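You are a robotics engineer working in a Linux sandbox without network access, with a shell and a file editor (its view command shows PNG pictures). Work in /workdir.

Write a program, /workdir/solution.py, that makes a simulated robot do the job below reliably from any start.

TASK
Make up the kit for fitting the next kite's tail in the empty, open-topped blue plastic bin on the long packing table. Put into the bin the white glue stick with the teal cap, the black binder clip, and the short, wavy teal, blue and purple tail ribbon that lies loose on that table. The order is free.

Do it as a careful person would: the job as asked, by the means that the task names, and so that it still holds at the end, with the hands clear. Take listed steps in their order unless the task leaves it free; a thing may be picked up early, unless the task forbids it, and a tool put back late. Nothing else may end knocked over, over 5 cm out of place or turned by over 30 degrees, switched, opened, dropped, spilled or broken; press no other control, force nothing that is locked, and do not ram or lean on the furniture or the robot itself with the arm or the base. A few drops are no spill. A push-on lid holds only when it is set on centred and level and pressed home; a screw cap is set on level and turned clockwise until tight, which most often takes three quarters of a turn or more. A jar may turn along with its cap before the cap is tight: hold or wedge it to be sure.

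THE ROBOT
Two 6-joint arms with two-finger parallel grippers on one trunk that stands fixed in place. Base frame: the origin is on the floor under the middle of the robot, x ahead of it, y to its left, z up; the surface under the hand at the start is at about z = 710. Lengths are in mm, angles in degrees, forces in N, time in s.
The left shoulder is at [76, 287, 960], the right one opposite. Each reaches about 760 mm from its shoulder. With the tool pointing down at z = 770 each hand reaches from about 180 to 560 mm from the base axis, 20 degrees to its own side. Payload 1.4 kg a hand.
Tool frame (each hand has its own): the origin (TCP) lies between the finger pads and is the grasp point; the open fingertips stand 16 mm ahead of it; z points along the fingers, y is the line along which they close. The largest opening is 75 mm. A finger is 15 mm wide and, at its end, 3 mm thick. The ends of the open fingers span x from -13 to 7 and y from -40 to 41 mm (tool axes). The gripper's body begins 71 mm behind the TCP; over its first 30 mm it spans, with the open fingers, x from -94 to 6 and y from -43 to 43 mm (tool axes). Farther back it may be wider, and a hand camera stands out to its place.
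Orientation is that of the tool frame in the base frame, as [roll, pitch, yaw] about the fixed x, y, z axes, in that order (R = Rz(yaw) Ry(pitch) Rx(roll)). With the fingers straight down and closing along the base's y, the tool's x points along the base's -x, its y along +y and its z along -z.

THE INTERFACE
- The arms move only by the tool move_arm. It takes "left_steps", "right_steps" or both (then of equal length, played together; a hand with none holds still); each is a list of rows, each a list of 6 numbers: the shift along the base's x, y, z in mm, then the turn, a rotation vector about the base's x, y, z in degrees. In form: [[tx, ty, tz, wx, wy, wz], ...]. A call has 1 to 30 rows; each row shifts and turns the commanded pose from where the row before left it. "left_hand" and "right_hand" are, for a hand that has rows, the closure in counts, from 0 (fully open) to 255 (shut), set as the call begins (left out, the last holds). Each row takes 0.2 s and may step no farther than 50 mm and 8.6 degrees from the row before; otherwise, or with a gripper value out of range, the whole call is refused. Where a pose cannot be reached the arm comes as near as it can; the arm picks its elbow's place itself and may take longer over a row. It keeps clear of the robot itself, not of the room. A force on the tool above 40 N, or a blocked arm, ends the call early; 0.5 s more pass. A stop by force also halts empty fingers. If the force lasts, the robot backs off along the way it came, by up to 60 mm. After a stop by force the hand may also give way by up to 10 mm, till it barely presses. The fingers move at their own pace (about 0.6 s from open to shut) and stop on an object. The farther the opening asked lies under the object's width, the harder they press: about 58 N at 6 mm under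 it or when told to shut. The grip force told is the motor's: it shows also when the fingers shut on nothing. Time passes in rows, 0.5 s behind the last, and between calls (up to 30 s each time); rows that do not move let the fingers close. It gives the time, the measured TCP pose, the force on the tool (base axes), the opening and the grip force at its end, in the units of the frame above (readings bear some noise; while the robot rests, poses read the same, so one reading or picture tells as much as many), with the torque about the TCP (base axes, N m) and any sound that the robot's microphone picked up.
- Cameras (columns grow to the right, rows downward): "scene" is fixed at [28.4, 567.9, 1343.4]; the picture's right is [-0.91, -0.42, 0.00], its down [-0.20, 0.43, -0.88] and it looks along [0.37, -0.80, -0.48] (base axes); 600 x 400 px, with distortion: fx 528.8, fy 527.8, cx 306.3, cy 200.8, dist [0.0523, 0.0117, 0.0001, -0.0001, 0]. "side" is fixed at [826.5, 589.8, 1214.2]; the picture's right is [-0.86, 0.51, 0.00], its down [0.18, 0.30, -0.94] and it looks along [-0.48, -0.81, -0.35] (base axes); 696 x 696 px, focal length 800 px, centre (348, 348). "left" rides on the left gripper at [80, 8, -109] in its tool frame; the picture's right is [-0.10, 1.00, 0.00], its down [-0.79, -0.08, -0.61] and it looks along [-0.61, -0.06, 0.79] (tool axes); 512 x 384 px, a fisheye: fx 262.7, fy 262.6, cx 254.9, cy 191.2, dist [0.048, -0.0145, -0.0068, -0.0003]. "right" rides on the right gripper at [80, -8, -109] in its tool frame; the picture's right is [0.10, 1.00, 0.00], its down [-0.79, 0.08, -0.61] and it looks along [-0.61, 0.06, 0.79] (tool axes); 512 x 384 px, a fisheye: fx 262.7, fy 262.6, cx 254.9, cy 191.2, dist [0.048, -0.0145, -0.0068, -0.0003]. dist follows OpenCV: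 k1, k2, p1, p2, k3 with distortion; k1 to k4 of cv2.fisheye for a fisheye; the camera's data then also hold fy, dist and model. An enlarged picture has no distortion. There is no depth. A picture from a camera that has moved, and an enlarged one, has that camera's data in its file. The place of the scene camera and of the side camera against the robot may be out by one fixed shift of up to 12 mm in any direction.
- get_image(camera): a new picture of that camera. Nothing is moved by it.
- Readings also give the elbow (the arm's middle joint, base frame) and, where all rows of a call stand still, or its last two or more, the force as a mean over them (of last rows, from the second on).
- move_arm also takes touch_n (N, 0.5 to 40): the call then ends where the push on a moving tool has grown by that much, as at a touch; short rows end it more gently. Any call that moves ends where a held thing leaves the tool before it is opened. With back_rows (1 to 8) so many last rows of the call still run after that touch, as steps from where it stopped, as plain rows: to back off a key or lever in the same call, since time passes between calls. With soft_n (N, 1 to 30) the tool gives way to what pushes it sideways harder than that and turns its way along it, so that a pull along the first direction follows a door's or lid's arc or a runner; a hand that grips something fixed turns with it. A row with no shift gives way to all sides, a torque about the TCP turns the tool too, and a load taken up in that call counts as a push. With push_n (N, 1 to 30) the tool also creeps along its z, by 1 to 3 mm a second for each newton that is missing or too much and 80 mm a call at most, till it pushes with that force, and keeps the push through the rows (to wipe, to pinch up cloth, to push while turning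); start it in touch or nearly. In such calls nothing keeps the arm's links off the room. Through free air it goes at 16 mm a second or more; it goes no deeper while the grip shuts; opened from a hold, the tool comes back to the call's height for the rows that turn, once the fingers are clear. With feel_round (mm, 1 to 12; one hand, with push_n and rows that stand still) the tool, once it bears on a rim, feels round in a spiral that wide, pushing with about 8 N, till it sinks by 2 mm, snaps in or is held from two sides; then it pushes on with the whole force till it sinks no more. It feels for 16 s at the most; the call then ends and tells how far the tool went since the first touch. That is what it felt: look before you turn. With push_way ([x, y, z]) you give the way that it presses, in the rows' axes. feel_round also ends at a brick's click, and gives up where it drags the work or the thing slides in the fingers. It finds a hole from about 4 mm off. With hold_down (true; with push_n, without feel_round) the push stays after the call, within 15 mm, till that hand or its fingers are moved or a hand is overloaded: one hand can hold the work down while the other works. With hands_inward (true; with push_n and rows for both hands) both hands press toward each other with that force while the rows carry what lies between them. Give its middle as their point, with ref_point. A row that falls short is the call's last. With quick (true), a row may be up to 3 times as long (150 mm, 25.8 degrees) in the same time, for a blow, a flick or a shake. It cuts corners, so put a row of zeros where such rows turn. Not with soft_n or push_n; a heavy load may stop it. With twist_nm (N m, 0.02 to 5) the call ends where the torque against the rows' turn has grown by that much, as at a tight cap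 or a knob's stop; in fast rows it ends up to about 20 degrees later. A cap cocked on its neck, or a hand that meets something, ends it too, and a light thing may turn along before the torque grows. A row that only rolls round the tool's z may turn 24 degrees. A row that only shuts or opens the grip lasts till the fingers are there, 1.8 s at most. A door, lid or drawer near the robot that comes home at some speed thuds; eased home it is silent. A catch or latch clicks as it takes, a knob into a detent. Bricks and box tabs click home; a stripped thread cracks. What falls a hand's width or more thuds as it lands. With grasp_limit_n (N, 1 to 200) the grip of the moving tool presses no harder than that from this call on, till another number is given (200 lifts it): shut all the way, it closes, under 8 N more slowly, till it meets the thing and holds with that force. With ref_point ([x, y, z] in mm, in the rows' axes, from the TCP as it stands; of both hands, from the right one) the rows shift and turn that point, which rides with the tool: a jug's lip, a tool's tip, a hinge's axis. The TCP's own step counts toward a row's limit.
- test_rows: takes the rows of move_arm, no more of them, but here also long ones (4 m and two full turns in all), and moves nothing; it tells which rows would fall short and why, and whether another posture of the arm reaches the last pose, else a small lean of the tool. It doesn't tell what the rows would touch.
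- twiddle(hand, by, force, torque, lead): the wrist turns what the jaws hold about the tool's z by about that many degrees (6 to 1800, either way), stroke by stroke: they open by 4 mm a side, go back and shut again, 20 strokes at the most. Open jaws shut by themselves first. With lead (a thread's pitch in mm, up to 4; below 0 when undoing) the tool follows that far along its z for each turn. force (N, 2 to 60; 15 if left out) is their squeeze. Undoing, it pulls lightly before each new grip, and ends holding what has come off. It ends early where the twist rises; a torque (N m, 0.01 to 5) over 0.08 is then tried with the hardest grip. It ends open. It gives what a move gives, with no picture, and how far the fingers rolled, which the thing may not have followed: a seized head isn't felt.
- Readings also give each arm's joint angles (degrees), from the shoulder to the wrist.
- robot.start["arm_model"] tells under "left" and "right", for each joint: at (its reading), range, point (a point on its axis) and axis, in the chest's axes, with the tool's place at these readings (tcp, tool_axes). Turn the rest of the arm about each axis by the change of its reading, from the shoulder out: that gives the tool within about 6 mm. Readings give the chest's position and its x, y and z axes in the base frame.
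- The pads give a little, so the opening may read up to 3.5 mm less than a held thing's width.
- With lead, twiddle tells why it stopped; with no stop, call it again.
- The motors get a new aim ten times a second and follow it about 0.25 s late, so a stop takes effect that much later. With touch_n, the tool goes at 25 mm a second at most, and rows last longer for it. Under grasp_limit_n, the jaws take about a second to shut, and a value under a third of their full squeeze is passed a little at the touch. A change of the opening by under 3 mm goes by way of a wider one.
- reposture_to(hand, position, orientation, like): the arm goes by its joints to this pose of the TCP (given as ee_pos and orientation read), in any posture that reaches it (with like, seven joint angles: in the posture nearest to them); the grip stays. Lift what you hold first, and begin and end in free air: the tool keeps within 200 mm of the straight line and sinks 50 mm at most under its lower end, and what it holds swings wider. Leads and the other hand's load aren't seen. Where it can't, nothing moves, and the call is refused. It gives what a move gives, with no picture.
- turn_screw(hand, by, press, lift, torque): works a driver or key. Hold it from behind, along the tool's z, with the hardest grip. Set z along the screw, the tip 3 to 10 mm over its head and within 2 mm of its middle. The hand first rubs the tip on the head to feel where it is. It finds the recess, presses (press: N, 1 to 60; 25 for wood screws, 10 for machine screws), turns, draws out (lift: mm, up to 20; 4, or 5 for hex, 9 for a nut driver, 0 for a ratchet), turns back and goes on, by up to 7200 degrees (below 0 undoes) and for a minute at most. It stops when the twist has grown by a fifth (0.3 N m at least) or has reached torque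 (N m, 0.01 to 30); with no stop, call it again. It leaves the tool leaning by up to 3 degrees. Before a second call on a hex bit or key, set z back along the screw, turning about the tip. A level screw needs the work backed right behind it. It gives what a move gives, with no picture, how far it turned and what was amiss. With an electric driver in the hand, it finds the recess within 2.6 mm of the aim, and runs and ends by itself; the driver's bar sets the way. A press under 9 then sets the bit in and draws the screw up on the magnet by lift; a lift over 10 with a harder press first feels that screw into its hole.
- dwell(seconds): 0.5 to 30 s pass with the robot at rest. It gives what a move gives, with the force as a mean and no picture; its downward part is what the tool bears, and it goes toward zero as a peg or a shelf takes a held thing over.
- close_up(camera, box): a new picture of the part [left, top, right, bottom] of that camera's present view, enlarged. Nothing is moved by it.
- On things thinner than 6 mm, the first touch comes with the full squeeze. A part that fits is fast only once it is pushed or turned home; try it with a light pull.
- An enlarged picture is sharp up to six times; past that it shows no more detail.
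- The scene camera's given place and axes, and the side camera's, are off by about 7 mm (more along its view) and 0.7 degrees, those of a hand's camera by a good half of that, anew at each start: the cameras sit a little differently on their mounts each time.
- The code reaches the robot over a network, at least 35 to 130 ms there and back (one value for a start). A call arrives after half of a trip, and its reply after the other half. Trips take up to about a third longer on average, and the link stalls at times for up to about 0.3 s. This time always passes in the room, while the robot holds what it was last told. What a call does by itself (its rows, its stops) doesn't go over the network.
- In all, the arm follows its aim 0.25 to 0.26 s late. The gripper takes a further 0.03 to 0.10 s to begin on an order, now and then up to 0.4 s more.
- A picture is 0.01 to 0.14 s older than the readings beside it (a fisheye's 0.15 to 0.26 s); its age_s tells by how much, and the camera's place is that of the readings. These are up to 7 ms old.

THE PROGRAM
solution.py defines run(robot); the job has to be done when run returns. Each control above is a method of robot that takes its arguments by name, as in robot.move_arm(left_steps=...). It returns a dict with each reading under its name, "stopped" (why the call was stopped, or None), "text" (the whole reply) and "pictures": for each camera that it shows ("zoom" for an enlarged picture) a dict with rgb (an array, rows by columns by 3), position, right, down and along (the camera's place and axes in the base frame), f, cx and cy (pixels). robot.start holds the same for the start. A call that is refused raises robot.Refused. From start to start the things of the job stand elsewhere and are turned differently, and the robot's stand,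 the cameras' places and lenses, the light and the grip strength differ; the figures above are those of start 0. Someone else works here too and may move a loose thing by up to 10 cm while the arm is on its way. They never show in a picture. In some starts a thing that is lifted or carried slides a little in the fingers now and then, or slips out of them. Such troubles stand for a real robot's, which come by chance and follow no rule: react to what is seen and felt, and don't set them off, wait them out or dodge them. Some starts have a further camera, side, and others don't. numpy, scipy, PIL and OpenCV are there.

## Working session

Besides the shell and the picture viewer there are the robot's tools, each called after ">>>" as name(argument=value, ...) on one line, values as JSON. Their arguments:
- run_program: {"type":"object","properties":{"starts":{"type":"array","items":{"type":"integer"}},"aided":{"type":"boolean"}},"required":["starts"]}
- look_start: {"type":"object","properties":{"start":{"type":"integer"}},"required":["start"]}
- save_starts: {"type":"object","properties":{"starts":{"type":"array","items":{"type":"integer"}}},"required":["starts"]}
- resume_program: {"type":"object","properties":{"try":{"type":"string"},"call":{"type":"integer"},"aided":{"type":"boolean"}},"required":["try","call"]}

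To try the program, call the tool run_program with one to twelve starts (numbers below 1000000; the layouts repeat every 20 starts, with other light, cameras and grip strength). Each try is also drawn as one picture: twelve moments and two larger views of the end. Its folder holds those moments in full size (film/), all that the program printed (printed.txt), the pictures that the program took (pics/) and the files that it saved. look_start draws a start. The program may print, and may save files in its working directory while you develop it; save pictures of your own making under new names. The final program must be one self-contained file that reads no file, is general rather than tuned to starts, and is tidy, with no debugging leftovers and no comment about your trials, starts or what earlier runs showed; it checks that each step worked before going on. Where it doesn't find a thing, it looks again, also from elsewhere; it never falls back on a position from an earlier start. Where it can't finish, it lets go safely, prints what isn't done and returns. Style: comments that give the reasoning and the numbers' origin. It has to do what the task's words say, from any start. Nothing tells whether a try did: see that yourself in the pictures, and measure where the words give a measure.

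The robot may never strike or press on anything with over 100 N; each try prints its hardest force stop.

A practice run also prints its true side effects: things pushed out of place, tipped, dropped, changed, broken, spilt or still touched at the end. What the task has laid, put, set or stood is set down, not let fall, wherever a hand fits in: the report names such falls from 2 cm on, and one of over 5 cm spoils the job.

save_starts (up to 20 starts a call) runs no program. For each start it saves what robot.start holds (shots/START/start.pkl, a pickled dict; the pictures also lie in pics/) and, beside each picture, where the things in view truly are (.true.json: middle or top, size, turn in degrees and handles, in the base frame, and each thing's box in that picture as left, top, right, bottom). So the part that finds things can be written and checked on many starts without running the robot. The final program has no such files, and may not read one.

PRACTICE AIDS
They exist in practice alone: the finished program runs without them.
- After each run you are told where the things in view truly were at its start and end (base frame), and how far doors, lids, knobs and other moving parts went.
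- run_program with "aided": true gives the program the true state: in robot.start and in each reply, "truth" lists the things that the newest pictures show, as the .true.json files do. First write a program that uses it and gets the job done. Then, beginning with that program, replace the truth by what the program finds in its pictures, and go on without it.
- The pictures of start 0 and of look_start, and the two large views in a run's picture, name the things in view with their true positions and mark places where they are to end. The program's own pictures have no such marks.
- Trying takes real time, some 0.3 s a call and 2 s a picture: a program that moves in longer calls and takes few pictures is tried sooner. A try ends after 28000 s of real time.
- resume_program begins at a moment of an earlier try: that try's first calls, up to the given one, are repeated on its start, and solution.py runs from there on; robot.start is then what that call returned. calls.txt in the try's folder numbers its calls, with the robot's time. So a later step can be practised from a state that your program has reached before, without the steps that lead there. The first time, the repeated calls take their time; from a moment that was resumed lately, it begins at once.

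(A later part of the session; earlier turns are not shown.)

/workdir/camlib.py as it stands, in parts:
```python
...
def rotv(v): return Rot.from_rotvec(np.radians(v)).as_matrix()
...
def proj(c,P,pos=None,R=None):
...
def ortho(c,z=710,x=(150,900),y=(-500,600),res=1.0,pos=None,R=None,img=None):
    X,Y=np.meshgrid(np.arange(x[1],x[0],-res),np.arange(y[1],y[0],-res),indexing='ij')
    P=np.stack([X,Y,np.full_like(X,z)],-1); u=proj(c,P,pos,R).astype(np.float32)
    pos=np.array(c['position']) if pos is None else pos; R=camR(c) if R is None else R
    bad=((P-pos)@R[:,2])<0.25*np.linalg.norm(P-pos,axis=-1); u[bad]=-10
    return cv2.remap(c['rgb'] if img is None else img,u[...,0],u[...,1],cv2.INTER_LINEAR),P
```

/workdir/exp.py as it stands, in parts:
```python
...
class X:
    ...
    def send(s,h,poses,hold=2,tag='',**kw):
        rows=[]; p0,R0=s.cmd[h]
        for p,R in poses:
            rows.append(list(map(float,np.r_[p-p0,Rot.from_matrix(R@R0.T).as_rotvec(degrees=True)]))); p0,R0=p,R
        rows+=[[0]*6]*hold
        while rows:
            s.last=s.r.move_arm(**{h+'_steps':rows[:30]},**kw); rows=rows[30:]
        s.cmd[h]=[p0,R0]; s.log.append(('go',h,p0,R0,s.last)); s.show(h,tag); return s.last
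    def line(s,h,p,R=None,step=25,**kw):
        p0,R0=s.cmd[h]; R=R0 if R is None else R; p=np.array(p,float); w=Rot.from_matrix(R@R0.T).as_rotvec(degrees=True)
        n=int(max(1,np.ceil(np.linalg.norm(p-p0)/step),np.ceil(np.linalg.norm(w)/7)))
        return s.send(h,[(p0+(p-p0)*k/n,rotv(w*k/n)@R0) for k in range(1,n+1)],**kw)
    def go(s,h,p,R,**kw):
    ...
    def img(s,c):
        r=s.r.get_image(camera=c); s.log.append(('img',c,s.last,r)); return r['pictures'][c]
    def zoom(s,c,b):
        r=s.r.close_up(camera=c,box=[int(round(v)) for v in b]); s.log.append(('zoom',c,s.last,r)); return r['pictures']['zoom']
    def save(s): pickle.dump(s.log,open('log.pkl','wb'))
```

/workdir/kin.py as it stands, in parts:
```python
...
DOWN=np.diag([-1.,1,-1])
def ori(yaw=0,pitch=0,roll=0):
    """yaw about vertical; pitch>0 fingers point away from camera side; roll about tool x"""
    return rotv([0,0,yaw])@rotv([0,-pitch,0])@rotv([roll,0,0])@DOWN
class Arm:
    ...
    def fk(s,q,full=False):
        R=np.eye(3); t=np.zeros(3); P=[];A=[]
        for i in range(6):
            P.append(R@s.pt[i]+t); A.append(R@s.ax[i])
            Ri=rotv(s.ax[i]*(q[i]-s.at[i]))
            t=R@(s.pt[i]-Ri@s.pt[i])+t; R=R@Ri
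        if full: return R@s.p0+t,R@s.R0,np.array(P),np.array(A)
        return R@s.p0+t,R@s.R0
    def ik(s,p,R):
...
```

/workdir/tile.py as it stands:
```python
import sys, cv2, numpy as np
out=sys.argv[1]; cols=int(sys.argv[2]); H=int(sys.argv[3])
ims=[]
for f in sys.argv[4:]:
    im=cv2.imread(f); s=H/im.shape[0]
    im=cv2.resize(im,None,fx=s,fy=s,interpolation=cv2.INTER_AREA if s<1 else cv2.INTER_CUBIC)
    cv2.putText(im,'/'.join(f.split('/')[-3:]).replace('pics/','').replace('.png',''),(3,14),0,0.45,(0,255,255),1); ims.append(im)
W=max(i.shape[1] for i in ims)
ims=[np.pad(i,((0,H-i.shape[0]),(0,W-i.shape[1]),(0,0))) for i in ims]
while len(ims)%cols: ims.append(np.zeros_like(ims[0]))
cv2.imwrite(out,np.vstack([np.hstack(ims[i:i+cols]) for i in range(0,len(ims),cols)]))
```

>>> run_program(starts=[2,10], aided=true)

```text
start 2: the program ran to its end; ended at 1 s after 6 calls; force stops 0; side effects: none; picture: runs/004_start2/film.png
truly, at the start (base frame, mm): glue stick middle [316.0, 1.0, 758.0], turned 108.0 degrees; bin marked TAILS middle [554.0, -16.0, 773.0], turned 93.0 degrees; binder clip middle [246.0, -31.0, 718.0], turned 99.0 degrees; curled ribbon middle [372.0, 39.0, 714.0]; kite rod middle [495.0, 223.0, 711.0]; long rainbow tail middle [446.0, 340.0, 695.0]
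truly, at the end (base frame, mm): glue stick middle [316.0, 1.0, 758.0], turned 108.0 degrees; bin marked TAILS middle [554.0, -16.0, 773.0], turned 93.0 degrees; binder clip middle [246.0, -31.0, 718.0], turned 99.0 degrees; curled ribbon middle [372.0, 39.0, 714.0]; kite rod middle [495.0, 223.0, 711.0]; long rainbow tail middle [446.0, 340.0, 695.0]

start 10: the program ran to its end; ended at 1 s after 6 calls; force stops 0; side effects: none; picture: runs/004_start10/film.png
truly, at the start (base frame, mm): glue stick middle [300.0, 98.0, 758.0], turned -142.0 degrees; bin marked TAILS middle [509.0, 35.0, 772.0], turned -6.0 degrees; binder clip middle [350.0, -47.0, 718.0], turned 162.0 degrees; curled ribbon middle [372.0, 89.0, 714.0]; kite rod middle [495.0, 273.0, 711.0]; long rainbow tail middle [446.0, 390.0, 695.0]; packed kite middle [595.0, -131.0, 746.0]; packed kite middle [592.0, -130.0, 722.0], turned 90.0 degrees; packed kite middle [599.0, -130.0, 730.0], turned 90.0 degrees
truly, at the end (base frame, mm): glue stick middle [300.0, 98.0, 758.0], turned -142.0 degrees; bin marked TAILS middle [509.0, 35.0, 772.0], turned -6.0 degrees; binder clip middle [350.0, -47.0, 718.0], turned 162.0 degrees; curled ribbon middle [372.0, 89.0, 714.0]; kite rod middle [495.0, 273.0, 711.0]; long rainbow tail middle [446.0, 390.0, 695.0]; packed kite middle [595.0, -131.0, 746.0]; packed kite middle [592.0, -130.0, 722.0], turned 90.0 degrees; packed kite middle [599.0, -130.0, 730.0], turned 90.0 degrees
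```

```bash
cd /workdir; A=runs/004_start2/pics; B=runs/004_start10/pics; python3 tile.py view/a.png 3 640 $A/001_zoom.png $A/005_zoom.png $B/005_zoom.png $B/002_zoom.png $A/003_zoom.png $B/004_zoom.png
```

```text
(no output)
```

View /workdir/view/a.png

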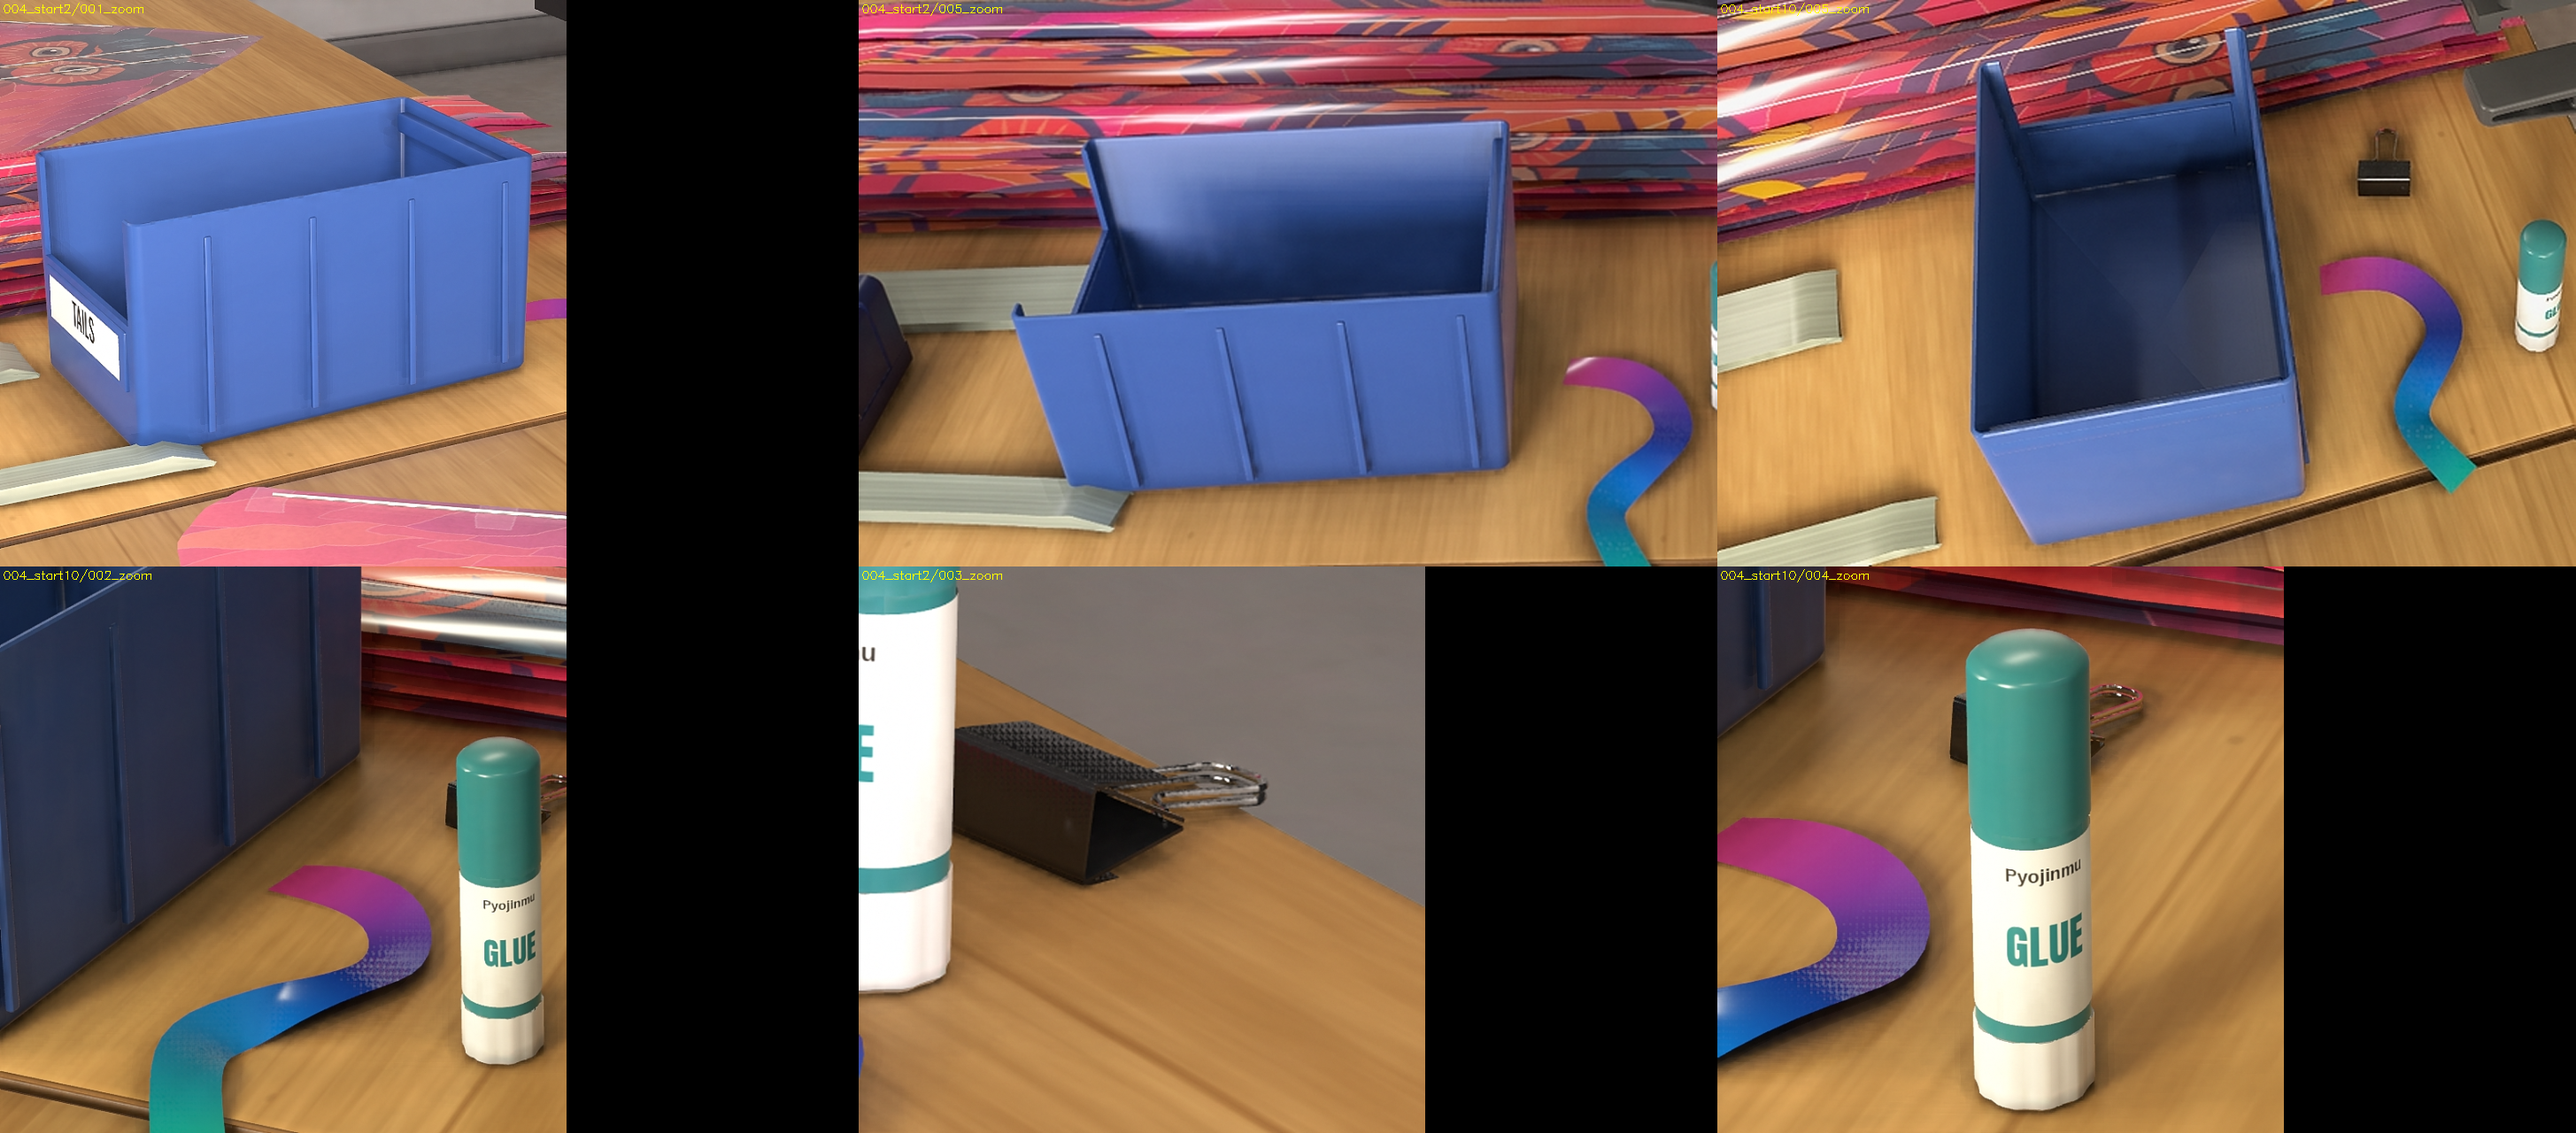

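```bash
cd /workdir; cat > binwire.py <<'E'
import pickle,sys,numpy as np,cv2
from camlib import *
V=pickle.load(open('runs/003_start0/sfm.pkl','rb'))
def wire(L=232,W=145,Lb=226,Wb=139,H=125,hl=66):
    t=[np.array([a*L/2,b*W/2,H]) for a,b in((-1,-1),(1,-1),(1,1),(-1,1))]; b=[np.array([a*Lb/2,b*Wb/2,0]) for a,b in((-1,-1),(1,-1),(1,1),(-1,1))]
    E=[(t[0],t[1]),(t[2],t[3]),(t[3],t[0])]+[(b[i],b[(i+1)%4]) for i in range(4)]+[(b[i],t[i]) for i in range(4)]
    E.append((b[1]+(t[1]-b[1])*hl/H,b[2]+(t[2]-b[2])*hl/H)); return E
out=[]
for k in (3,9,10,12,13,22):
    h,r,c,p,R=V[k]; im=cv2.resize(np.clip(c['rgb'][:,:,::-1]*1.7,0,255).astype(np.uint8),None,fx=3,fy=3,interpolation=cv2.INTER_CUBIC); U=[]
    for a,b in wire():
        P=(a+(b-a)*np.linspace(0,1,25)[:,None])@rotv([0,0,3]).T+[604,-15,710]; u=proj(c,P,p,R)*3+1; U.append(u)
        for q in u: cv2.circle(im,tuple(int(round(v)) for v in q),1,(0,255,0),-1)
    m=np.vstack(U).mean(0).astype(int); x0=np.clip(m[0]-380,0,1536-760); y0=np.clip(m[1]-330,0,1152-660); out.append(im[y0:y0+660,x0:x0+760])
cv2.imwrite('view/a.png',np.vstack([np.hstack(out[:3]),np.hstack(out[3:])]))
# ribbon height: plane sweep of edge agreement
import scipy.ndimage as ni
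def rmask(c):
    f=c['rgb'].astype(np.float32); return (f[...,2]-f[...,1]*0.3-f[...,0]*0.25)/(f.sum(2)+20)
best=[]
for z in np.arange(706,726,1.):
    S=[ortho(V[k][2],z,(380,470),(-50,140),1,V[k][3],V[k][4],rmask(V[k][2]))[0] for k in (1,3,7,9,13,0,15,21,20,14)]
    S=np.array([np.clip(s/0.15,0,1) for s in S]); best.append(ni.gaussian_filter(np.abs(S-np.median(S,0)).mean(0),5))
Z=706+np.argmin(best,0); M=np.median(S,0)>0.7
for j in range(10,180,8):
    i=np.nonzero(M[:,j])[0]
    if len(i): i=int(i.mean()); print(470-i,140-j,Z[i,j])
E
python3 binwire.py
```

```text
416 114 710
421 106 713
425 98 724
428 90 724
429 82 723
427 74 710
422 66 711
416 58 714
409 50 716
403 42 716
398 34 716
396 26 715
395 18 715
397 10 714
401 2 713
407 -6 713
424 -14 710
430 -22 714
```

View /workdir/view/a.png

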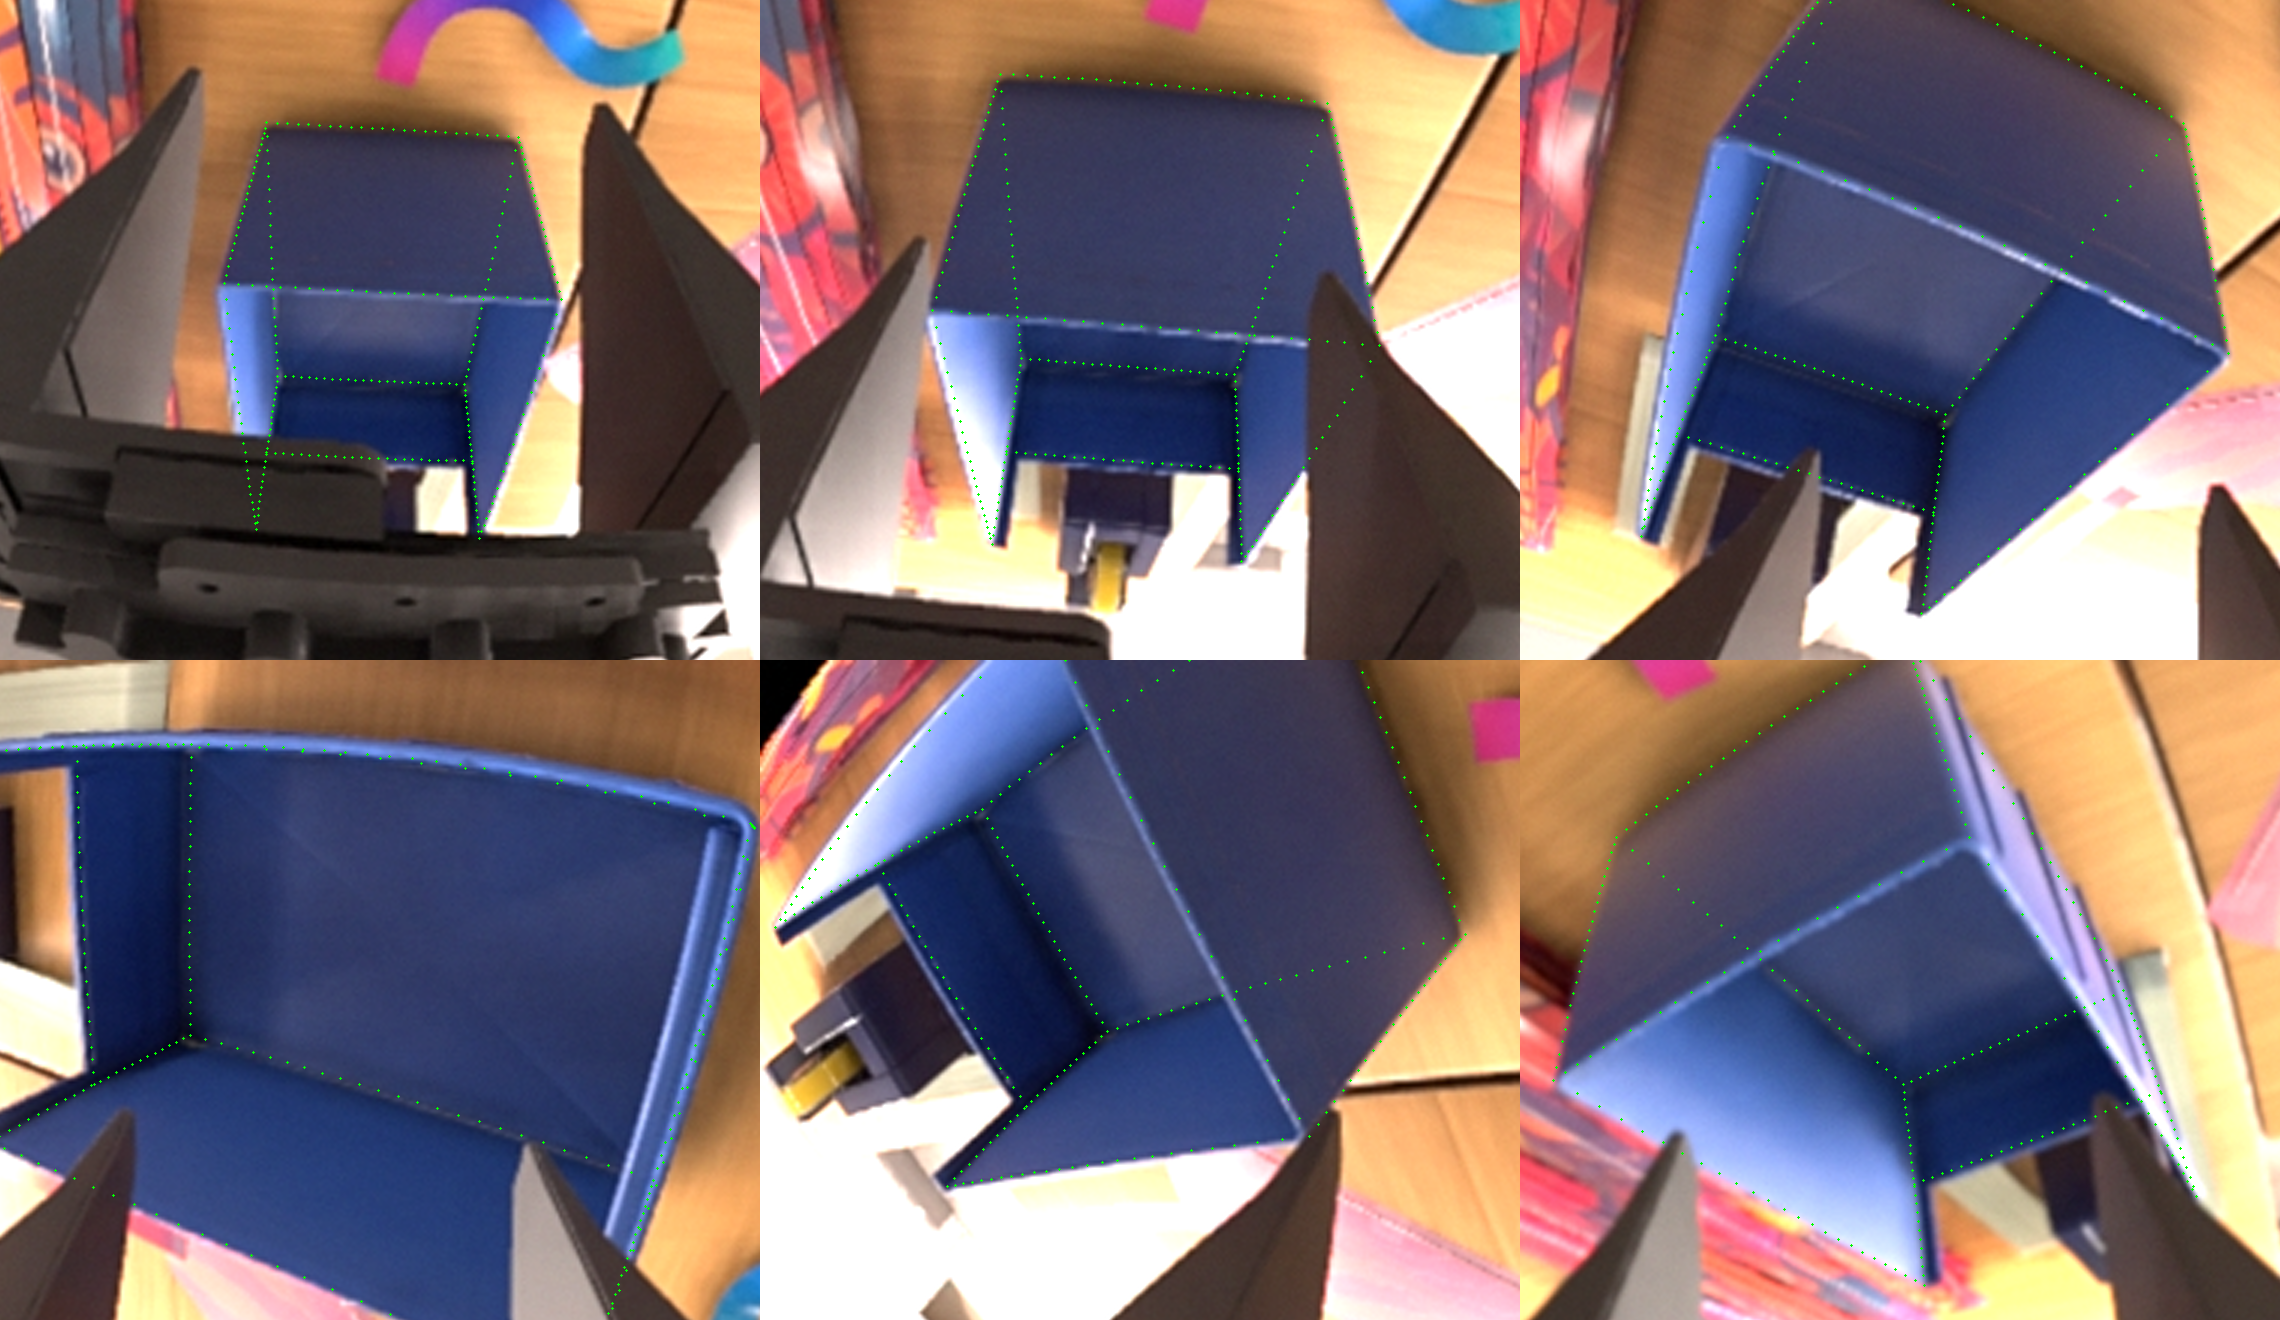

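```bash
cd /workdir; cat > geo.py <<'E'
import numpy as np
from kin import *
def chain(pts,step=9,close=False):
    pts=np.array(pts,float)
    if close: pts=np.vstack([pts,pts[:1]])
    return np.vstack([np.linspace(a,b,int(np.linalg.norm(b-a)/step)+1,endpoint=False) for a,b in zip(pts,pts[1:])]+[pts[-1:]])
def hand_points(gap,side):
    P=[]
    for s in(-1,1):
        o=gap/2
        prof=[(-7,3,16),(-32,9,-11),(-58,19,-39),(-76,24,-51),(-94,25,-57),(-94,25,-71),(6,25,-71),(6,25,-52),(6,9,-11),(6,3,16)]
        P.append(chain([(x,s*(o+t),z) for x,t,z in prof],close=True))
        P.append(chain([(-94,s*o,-57),(-94,s*(o+25),-57)]))
    for z in(-72,-88): P.append(chain([(-94,-44,z),(6,-44,z),(6,44,z),(-94,44,z)],close=True,step=12))
    a=np.linspace(0,2*np.pi,10,endpoint=False)
    for z in(-105,-125,-145): P.append(np.c_[-44+30*np.cos(a),30*np.sin(a),z+0*a])
    P.append(chain([(-88,-15,-110),(-88,15,-110)]))
    for y in(3,13): P.append(chain([(-15,side*y,-117),(78,side*y,-117)],step=7))
    for y in(-3,21): P.append(chain([(74,side*y,-120),(93,side*y,-104),(109,side*y,-124),(90,side*y,-139)],close=True))
    return np.vstack(P)
WALLS=np.array([[[-116,-73,0],[116,-68,125]],[[-116,68,0],[116,73,125]],[[-116,-73,0],[-110,73,125]],[[-116,-73,100],[-104,73,118]],[[110,-73,0],[117,73,70]],[[112,-73,0],[117,-62,125]],[[112,62,0],[117,73,125]]],float)
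def bin_dist(Q):
    d=np.full(Q.shape[:-1],1e9,np.float32)
    for lo,hi in WALLS:
        e=np.maximum(np.maximum(lo-Q,Q-hi),0); d=np.minimum(d,np.sqrt((e*e).sum(-1)))
    return d
E
cat > feas.py <<'E'
import pickle,json,time
from geo import *
import scipy.ndimage as ni
np.set_printoptions(precision=0,suppress=True)
st=pickle.load(open('shots/0/start.pkl','rb')); arms={h:Arm(st,h) for h in('left','right')}
g=np.stack(np.meshgrid(np.arange(-260,261,2.),np.arange(-220,221,2.),np.arange(-20,240,2.),indexing='ij'),-1)
G=bin_dist(g.astype(np.float32)); del g
def look(Q):
    i=np.rint((Q-[-260,-220,-20])/2).astype(int); i=np.clip(i,0,np.array(G.shape)-1); return G[i[...,0],i[...,1],i[...,2]]
O=[(y,p,r) for y in range(-180,180,15) for p in range(-20,41,10) for r in range(-30,31,10)]
RS=np.array([ori(*o) for o in O]); O=np.array(O)
XY=np.array([(x,y) for x in range(-90,91,10) for y in range(-40,41,10)],float)
for c,yaw in [((663,-7),2),((654,-65),3),((604,-15),3),((588,-36),180),((509,35),-96),((542,-37),-174),((650,-9),14),((700,0),0),((660,0),180),((620,0),90)]:
    B=rotv([0,0,yaw]); print('BIN',c,yaw)
    for h,a in arms.items():
      for name,gap,tipz in(('clip',42,6),('glue',40,70)):
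        HP=hand_points(gap,1 if h=='left' else -1); res=[]
        for o,R in zip(O,RS):
            if name=='glue' and o[2]!=0: continue
            Q=HP@R.T; tcp=np.c_[XY,np.full(len(XY),3+tipz-Q[:,2].min())]
            q,m=a.ik(tcp@B.T+[*c,710],R); ok=np.nonzero(m>4)[0]
            if not len(ok): continue
            cl=look((Q@B)[None]+tcp[ok,None]).min(1); k=cl.argmax(); res.append((cl[k],*o,*XY[ok[k]],m[ok[k]]))
        if not res: print('  ',h,name,'none'); continue
        res=np.array(res); b=res[res[:,0].argmax()]; r0=res[res[:,3]==0]
        print('  ',h,name,'best',b,'roll0',r0[r0[:,0].argmax()] if len(r0) else None)
E
time python3 feas.py
```

```text
BIN (663, -7) 2
   left clip best [   1. -105.   30.   30.  -10.   10.    7.] roll0 [   0. -150.  -20.    0.  -90.   30.    4.]
   left glue best [ 15.   0.  40.   0. -50.   0.   6.] roll0 [ 15.   0.  40.   0. -50.   0.   6.]
   right clip best [  4.  90.  10. -30. -20. -40.   5.] roll0 [  0. -90. -20.   0. -90. -40.   9.]
   right glue best [ 22.   0.  40.   0. -40.   0.   8.] roll0 [ 22.   0.  40.   0. -40.   0.   8.]
BIN (654, -65) 3
   left clip best [   0. -150.  -20.   10.  -90.   20.    7.] roll0 [  0. -75.  40.   0. -90.   0.   5.]
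   left glue best [  0. -75.  40.   0. -90.  10.   8.] roll0 [  0. -75.  40.   0. -90.  10.   8.]
   right clip best [ 10.  90.   0. -30. -10. -40.  17.] roll0 [  0. -90. -20.   0. -90. -40.  17.]
   right glue best [ 23.   0.  30.   0. -50.   0.  18.] roll0 [ 23.   0.  30.   0. -50.   0.  18.]
BIN (604, -15) 3
   left clip best [ 13. -90.   0.  30.   0.  40.  11.] roll0 [   0. -150.  -20.    0.  -90.  -20.    7.]
   left glue best [ 23. -75.  40.   0. -30. -20.   8.] roll0 [ 23. -75.  40.   0. -30. -20.   8.]
   right clip best [ 10.  90.   0. -30. -10. -40.  30.] roll0 [  5.   0.  20.   0. -60. -10.  19.]
   right glue best [ 24.   0.  20.   0. -60.   0.   6.] roll0 [ 24.   0.  20.   0. -60.   0.   6.]
BIN (588, -36) 180
   left clip best [22.  0. 30.  0. 40.  0. 14.] roll0 [22.  0. 30.  0. 40.  0. 14.]
   left glue best [ 31. -90.  40.   0.  50.  10.  13.] roll0 [ 31. -90.  40.   0.  50.  10.  13.]
   right clip best [22.  0. 10.  0. 70.  0.  7.] roll0 [22.  0. 10.  0. 70.  0.  7.]
   right glue best [34. 90. 30.  0. 40.  0. 15.] roll0 [34. 90. 30.  0. 40.  0. 15.]
BIN (509, 35) -96
   left clip best [ 16. -90.  40.   0.  70.   0.  42.] roll0 [ 16. -90.  40.   0.  70.   0.  42.]
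   left glue best [ 32.   0.  20.   0. -30. -10.  48.] roll0 [ 32.   0.  20.   0. -30. -10.  48.]
   right clip best [ 18.  90.  40. -10.  20.  10.  56.] roll0 [18. 90. 40.  0. 20.  0. 44.]
   right glue best [ 32.   0.  20.   0.   0. -10.  12.] roll0 [ 32.   0.  20.   0.   0. -10.  12.]
BIN (542, -37) -174
   left clip best [18.  0. 40.  0. 20.  0. 46.] roll0 [18.  0. 40.  0. 20.  0. 46.]
   left glue best [ 32. -90.  20.   0.  50. -10.  12.] roll0 [ 32. -90.  20.   0.  50. -10.  12.]
   right clip best [18.  0. 40.  0. 20.  0. 64.] roll0 [18.  0. 40.  0. 20.  0. 64.]
   right glue best [32. 90. 20.  0. 10. 10. 15.] roll0 [32. 90. 20.  0. 10. 10. 15.]
BIN (650, -9) 14
   left clip best [  1. -75.  20.  30. -20.  20.   5.] roll0 [   0. -150.  -20.    0.  -90.   30.    6.]
   left glue best [ 11. -15.  40.   0. -40. -10.   7.] roll0 [ 11. -15.  40.   0. -40. -10.   7.]
   right clip best [ 12. 105.   0. -30. -10. -40.   7.] roll0 [  0. -90. -20.   0. -90. -40.  13.]
   right glue best [ 24.   0.  40.   0. -30. -10.  18.] roll0 [ 24.   0.  40.   0. -30. -10.  18.]
BIN (700, 0) 0
   left clip best [   0. -135.  -20.   20.  -90.  -10.   11.] roll0 [  0. -75.  40.   0. -90.  40.   4.]
   left glue best [  2.   0.  40.   0. -70.  20.   8.] roll0 [  2.   0.  40.   0. -70.  20.   8.]
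   right clip best [  0. -90. -20.  10. -90. -40.   7.] roll0 [  0. -15.  40.   0. -90. -40.  21.]
   right glue best [  2.   0.  40.   0. -70. -20.   9.] roll0 [  2.   0.  40.   0. -70. -20.   9.]
BIN (660, 0) 180
   left clip best [ 20.   0.  40. -10.  30.  10.  14.] roll0 [20.  0. 40.  0. 40.  0.  9.]
   left glue best [24.  0. 40.  0. 40.  0.  5.] roll0 [24.  0. 40.  0. 40.  0.  5.]
   right clip best [ 20.   0.  40.  10.  30. -10.  14.] roll0 [20.  0. 40.  0. 40.  0.  9.]
   right glue best [24.  0. 40.  0. 40.  0.  5.] roll0 [24.  0. 40.  0. 40.  0.  5.]
BIN (620, 0) 90
   left clip best [ 16. -90.  30.  20.  40. -20.   9.] roll0 [  2. -60.  40.   0.  30. -10.   5.]
   left glue best [ 31.   0.  40.   0.  20. -10.   8.] roll0 [ 31.   0.  40.   0.  20. -10.   8.]
   right clip best [  8. -75. -20.  30.  30. -20.  10.] roll0 [  0. -90. -20.   0. -90.  40.  13.]
   right glue best [ 31.   0.  40.   0. -20. -10.   9.] roll0 [ 31.   0.  40.   0. -20. -10.   9.]
real	0m34.886s
user	0m31.155s
sys	0m3.783s
```

```bash
cd /workdir; cat > feas2.py <<'E'
import pickle,json,time
from geo import *
from scipy.optimize import differential_evolution
np.set_printoptions(precision=0,suppress=True)
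st=pickle.load(open('shots/0/start.pkl','rb')); arms={h:Arm(st,h) for h in('left','right')}
import scipy.ndimage as ni
g=np.stack(np.meshgrid(np.arange(-260,261,2.),np.arange(-220,221,2.),np.arange(-20,240,2.),indexing='ij'),-1)
G=bin_dist(g.astype(np.float32)); del g
def look(Q):
    i=np.rint((Q-[-260,-220,-20])/2).astype(int); i=np.clip(i,0,np.array(G.shape)-1); return G[i[...,0],i[...,1],i[...,2]]
rng=np.random.default_rng(0)
def oris(X): return Rot.from_euler('xyz',np.c_[X[:,2],-X[:,1],X[:,0]],degrees=True).as_matrix()@DOWN
for c,yaw in [((663,-7),2),((654,-65),3),((604,-15),3),((604,34),3),((650,-9),14),((680,0),0)]:
    B=rotv([0,0,yaw]); print('BIN',c,yaw)
    for h,a in arms.items():
      for gap,tipz in((42,2),(42,12),(42,20),(24,2),(24,12)):
        HP=hand_points(gap,1 if h=='left' else -1)
        def f(X):
            R=oris(X); Q=np.einsum('nij,kj->nki',R,HP); tcp=np.c_[X[:,3:5],3+tipz-Q[...,2].min(1)]
            q,m=a.ik(tcp@B.T+[*c,710],R); return look(Q@B+tcp[:,None]).min(1)-np.maximum(0,3-m),m
        lo=np.array([-180,-30,-45,-90,-55]); hi=np.array([180,55,45,90,55])
        X=rng.uniform(lo,hi,(12000,5)); s,m=f(X)
        for it in range(8):
            E=X[np.argsort(-s)[:60]]; X=np.vstack([E,np.clip(np.repeat(E,25,0)+rng.normal(size=(1500,5))*[10,6,6,10,6]*0.75**it,lo,hi)]); s,m=f(X)
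        k=s.argmax(); print('  ',h,gap,tipz,'clear %.1f'%s[k],X[k],m[k].round())
E
time python3 feas2.py
```

```text
BIN (663, -7) 2
   left 42 2 clear 0.0 [-138.   16.   40.  -42.   36.] 17.0
   left 42 12 clear 9.1 [-94.   8.  38.   3.  35.] 3.0
   left 42 20 clear 0.0 [-101.   40.   28.  -52.   51.] 49.0
   left 24 2 clear 0.0 [-85.  45.  29. -66. -22.] 49.0
   left 24 12 clear 0.0 [ 30.  26. -39. -67. -10.] 47.0
   right 42 2 clear 6.0 [ 99.   7. -31. -10. -41.] 4.0
   right 42 12 clear 12.0 [ 96.   6. -36.   1. -40.] 5.0
   right 42 20 clear 16.0 [ 96.   6. -38.   9. -34.] 3.0
   right 24 2 clear 0.0 [-14.  19.  43. -67. -44.] 41.0
   right 24 12 clear 0.0 [-72.  -2.  42. -59.   7.] 21.0
BIN (654, -65) 3
   left 42 2 clear 0.0 [  3.  45. -15. -41. -11.] 10.0
   left 42 12 clear 0.0 [ 66.  -2. -34. -58. -36.] 6.0
   left 42 20 clear 0.0 [ 72.   2. -33. -57.  28.] 18.0
   left 24 2 clear 0.0 [-52.  53.  34. -53.   8.] 41.0
   left 24 12 clear 0.0 [ 57.  14. -41. -10.   6.] 9.0
   right 42 2 clear 13.0 [ 97.  -4. -27.  -5. -45.] 8.0
   right 42 12 clear 18.0 [ 94.   1. -29.  -4. -43.] 15.0
   right 42 20 clear 18.0 [-88.   2.  28.  -4.  41.] 6.0
   right 24 2 clear 10.0 [-83.  -9.  21. -19.  49.] 4.0
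   right 24 12 clear 17.0 [ 94.   1. -26.  -6. -43.] 7.0
BIN (604, -15) 3
   left 42 2 clear 18.0 [  3.  55. -17.  69. -17.] 16.0
   left 42 12 clear 18.0 [  6.  53. -21.  71. -22.] 11.0
   left 42 20 clear 18.0 [-87.   1.  38.   7.  43.] 26.0
   left 24 2 clear 20.0 [ -1.  54. -15.  70. -26.] 4.0
   left 24 12 clear 20.0 [  3.  53. -18.  71. -22.] 9.0
   right 42 2 clear 18.0 [ 7. 55. -4. 74. -2.] 13.0
   right 42 12 clear 18.0 [ 3. 52.  3. 72.  5.] 9.0
   right 42 20 clear 19.3 [  3.  13.  15. -60.  16.] 5.0
   right 24 2 clear 20.0 [ 5. 52. 14. 71. 19.] 18.0
   right 24 12 clear 20.0 [ 7. 53. 15. 71. 23.] 19.0
BIN (604, 34) 3
   left 42 2 clear 18.0 [  2.  49. -13.  72. -18.] 16.0
   left 42 12 clear 18.4 [ 4. 49. -1. 74.  2.] 1.0
   left 42 20 clear 20.0 [  2.  11. -14. -62. -16.] 7.0
   left 24 2 clear 20.0 [  2.  46. -16.  71. -21.] 11.0
   left 24 12 clear 20.0 [  1.  52. -17.  70. -25.] 26.0
   right 42 2 clear 12.7 [ 96.  -1. -26. -14. -46.] 3.0
   right 42 12 clear 18.0 [ 94.   0. -30.   0. -43.] 3.0
   right 42 20 clear 18.0 [ 93.   1. -33.   6. -43.] 10.0
   right 24 2 clear 18.0 [-10.  55.  29.  71.  28.] 8.0
   right 24 12 clear 20.0 [ 3. 55. 23. 70. 27.] 3.0
BIN (650, -9) 14
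   left 42 2 clear 0.0 [-79.  55.  24. -75.  26.] 58.0
   left 42 12 clear 0.0 [-47.  47.  25. -87.   9.] 57.0
   left 42 20 clear 13.9 [-88.  21.  32.   1.  13.] 3.0
   left 24 2 clear 0.0 [ 32.  40. -20. -19.  14.] 22.0
   left 24 12 clear 12.0 [ 31.  55. -44.  59. -35.] 3.0
   right 42 2 clear 11.0 [104.   1. -27. -17. -46.] 6.0
   right 42 12 clear 17.0 [105.   2. -32.  -0. -42.] 5.0
   right 42 20 clear 18.0 [104.  -0. -36.  12. -44.] 6.0
   right 24 2 clear 0.0 [-65.  13.  44.  16. -15.] 30.0
   right 24 12 clear 15.0 [105.  -1. -30.  -6. -46.] 4.0
BIN (680, 0) 0
   left 42 2 clear 0.0 [-60.  54.  27. -45. -27.] 43.0
   left 42 12 clear 0.0 [-18.  54. -45. -59. -10.] 32.0
   left 42 20 clear 0.0 [-114.   26.   35.  -90.  -20.] 46.0
   left 24 2 clear 0.0 [-123.  -14.   30.  -29.   49.] 18.0
   left 24 12 clear 0.0 [-103.   54.   39.  -44.  -50.] 38.0
   right 42 2 clear 0.0 [ 71.  48. -11. -55.  13.] 29.0
   right 42 12 clear 0.0 [ 58.  54. -16. -84.  21.] 54.0
   right 42 20 clear 4.1 [-10.  35.  19. -42.   7.] 4.0
   right 24 2 clear 0.0 [110.  -4. -45. -37.  28.] 21.0
   right 24 12 clear 0.0 [ 10.  53. -18. -69. -30.] 41.0
real	2m52.216s
user	2m19.103s
sys	0m23.931s
```

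```bash
cd /workdir; cat >> exp.py <<'E'
CAL0={'left':np.array([0.1,1.1,-1.3,3.3,2.3,0.1,5.5,-4.5,0.2]),'right':np.array([0.4,0.2,-0.4,-0.3,1.3,-0.6,-2.8,0.2,-0.2])}
def tocmd(x,h,p,R):
    a=x.arm[h]; q,m=a.ik(np.array(p,float)-CAL0[h][6:],R); return a.fk(q-CAL0[h][:6])
def counts(gap): return int(round(255*(1-gap/75)))
def peek(x,p,rad=110,cam='side'):
    from camlib import proj
    c=x.log[0][1]['pictures'][cam]; H,W=c['rgb'].shape[:2]; p=np.array(p,float); u=proj(c,p); r=rad*c['f']/np.linalg.norm(p-c['position'])
    u=np.clip(u,r,[W-r,H-r]); x.zoom(cam,[u[0]-r,u[1]-r,u[0]+r,u[1]+r]); tr(x.log[-1][-1])
def tr(r):
    for t in r.get('truth',[]):
        if t['name'] in('curled ribbon','glue stick','binder clip','bin marked TAILS'): print('      ',{k:v for k,v in t.items() if k not in('size','handles')})
E
cat > solution.py <<'E'
import sys; sys.path.insert(0,'/workdir')
from exp import *
def run(robot):
    x=X(robot); h='left'
    x.go('right',[280,-330,980],DOWN)
    R=ori(63); g=np.array([405,38,726.])
    x.go(h,*tocmd(x,h,g+[0,0,130],R),left_hand=counts(40))
    x.line(h,*tocmd(x,h,g+[0,0,25],R)); x.img(h)
    for k in range(12):
        x.line(h,x.cmd[h][0]+[0,0,-4],hold=1)
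    x.img(h); peek(x,g)
    x.send(h,[],hold=5,left_hand=255); x.img(h); peek(x,g)
    x.line(h,x.cmd[h][0]+[0,0,50]); x.img(h); peek(x,g)
    x.line(h,x.cmd[h][0]+[0,0,100]); x.img(h); peek(x,g+[0,0,100],150)
    x.line(h,x.cmd[h][0]+[0,0,-118]); peek(x,g)
    x.send(h,[],hold=5,left_hand=counts(30)); x.img(h); peek(x,g)
    x.line(h,x.cmd[h][0]+[0,0,120]); x.img(h); peek(x,g)
    x.save()
E
```

```text
(no output)
```

>>> run_program(starts=[0], aided=true)

```text
start 0: the program ran to its end; ended at 31 s after 35 calls; force stops 0; side effects: none; picture: runs/005_start0/film.png
truly, at the start (base frame, mm): glue stick middle [324.0, 16.0, 758.0], turned -91.0 degrees; bin marked TAILS middle [604.0, -15.0, 773.0], turned 93.0 degrees; binder clip middle [308.0, -96.0, 718.0], turned -156.0 degrees; curled ribbon middle [422.0, 39.0, 714.0]; kite rod middle [545.0, 224.0, 711.0]
truly, at the end (base frame, mm): glue stick middle [324.0, 16.0, 758.0], turned -91.0 degrees; bin marked TAILS middle [604.0, -15.0, 773.0], turned 93.0 degrees; binder clip middle [308.0, -96.0, 718.0], turned -156.0 degrees; curled ribbon middle [423.0, 59.0, 718.0]; kite rod middle [545.0, 224.0, 711.0]; long rainbow tail middle [496.0, 340.0, 695.0]; packed kite middle [642.0, -180.0, 722.0], turned 90.0 degrees; packed kite middle [649.0, -179.0, 730.0], turned 90.0 degrees; packed kite middle [645.0, -181.0, 746.0]; packed kite middle [654.0, -179.0, 714.0], turned 90.0 degrees; packed kite middle [688.0, -179.0, 738.0], turned 90.0 degrees; packed kite middle [649.0, -237.0, 730.0], turned 90.0 degrees; packed kite middle [684.0, -237.0, 746.0]; packed kite middle [679.0, -237.0, 738.0], turned 90.0 degrees; packed kite middle [683.0, -237.0, 722.0], turned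 90.0 degrees; kite rod middle [497.0, 426.0, 711.0]
ot_top_z': [710.0, 807.0]}
       {'name': 'bin marked TAILS', 'centre': [604.0, -15.0, 773.0], 'yaw': 93.0, 'tilt': 0, 'foot_top_z': [710.0, 836.0]}
       {'name': 'binder clip', 'centre': [308.0, -96.0, 718.0], 'yaw': -156.0, 'tilt': 0, 'foot_top_z': [710.0, 727.0]}
       {'name': 'curled ribbon', 'centre': [421.0, 57.0, 820.0], 'corners': [[386.0, 36.0, 822.0], [445.0, 29.0, 799.0], [448.0, 90.0, 808.0], [428.0, 113.0, 821.0]], 'top_z': 842.0}
 left t 26.9 pos [408.9  30.6 745.5] err [ 4.7 -2.4  5.3] [-0.7 -0.5 -0.4] F [0.1, 0.3, 1.6] [-1.11, 0.54, 1.86] gap 1.5 58.1 stop None []
       {'name': 'glue stick', 'centre': [324.0, 16.0, 758.0], 'yaw': -91.0, 'tilt': 0, 'foot_top_z': [710.0, 807.0]}
       {'name': 'bin marked TAILS', 'centre': [604.0, -15.0, 773.0], 'yaw': 93.0, 'tilt': 0, 'foot_top_z': [710.0, 836.0]}
       {'name': 'binder clip', 'centre': [308.0, -96.0, 718.0], 'yaw': -156.0, 'tilt': 0, 'foot_top_z': [710.0, 727.0]}
       {'name': 'curled ribbon', 'centre': [424.0, 58.0, 720.0], 'corners': [[396.0, 23.0, 713.0], [400.0, 17.0, 726.0], [459.0, 86.0, 710.0], [453.0, 113.0, 710.0]], 'top_z': 737.0}
 left t 28.8 pos [409.1  30.8 745.2] err [ 4.9 -2.2  5. ] [-0.5 -0.6 -0.1] F [0.2, 0.0, 1.3] [0.05, 0.06, 1.38] gap 30.4 0.0 stop None []
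       {'name': 'glue stick', 'centre': [324.0, 16.0, 758.0], 'yaw': -91.0, 'tilt': 0, 'foot_top_z': [710.0, 807.0]}
       {'name': 'bin marked TAILS', 'centre': [604.0, -15.0, 773.0], 'yaw': 93.0, 'tilt': 0, 'foot_top_z': [710.0, 836.0]}
       {'name': 'binder clip', 'centre': [308.0, -96.0, 718.0], 'yaw': -156.0, 'tilt': 0, 'foot_top_z': [710.0, 727.0]}
       {'name': 'curled ribbon', 'centre': [426.0, 58.0, 718.0], 'corners': [[391.0, 35.0, 714.0], [406.0, 14.0, 726.0], [463.0, 89.0, 710.0], [455.0, 115.0, 710.0]], 'top_z': 733.0}
 left t 31.0 pos [402.1  34.9 854.4] err [-2.1  1.9 -5.8] [ 0.3  0.7 -0.1] F [0.0, -0.7, -1.3] [0.36, -0.24, -2.2] gap 30.4 0.0 stop None []
       {'name': 'glue stick', 'centre': [324.0, 16.0, 758.0], 'yaw': -91.0, 'tilt': 0, 'foot_top_z': [710.0, 807.0]}
       {'name': 'bin marked TAILS', 'centre': [604.0, -15.0, 773.0], 'yaw': 93.0, 'tilt': 0, 'foot_top_z': [710.0, 836.0]}
       {'name': 'binder clip', 'centre': [308.0, -96.0, 718.0], 'yaw': -156.0, 'tilt': 0, 'foot_top_z': [710.0, 727.0]}
       {'name': 'curled ribbon', 'centre': [423.0, 59.0, 718.0], 'corners': [[387.0, 39.0, 714.0], [400.0, 16.0, 725.0], [460.0, 89.0, 710.0], [452.0, 114.0, 710.0]], 'top_z': 732.0}
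```

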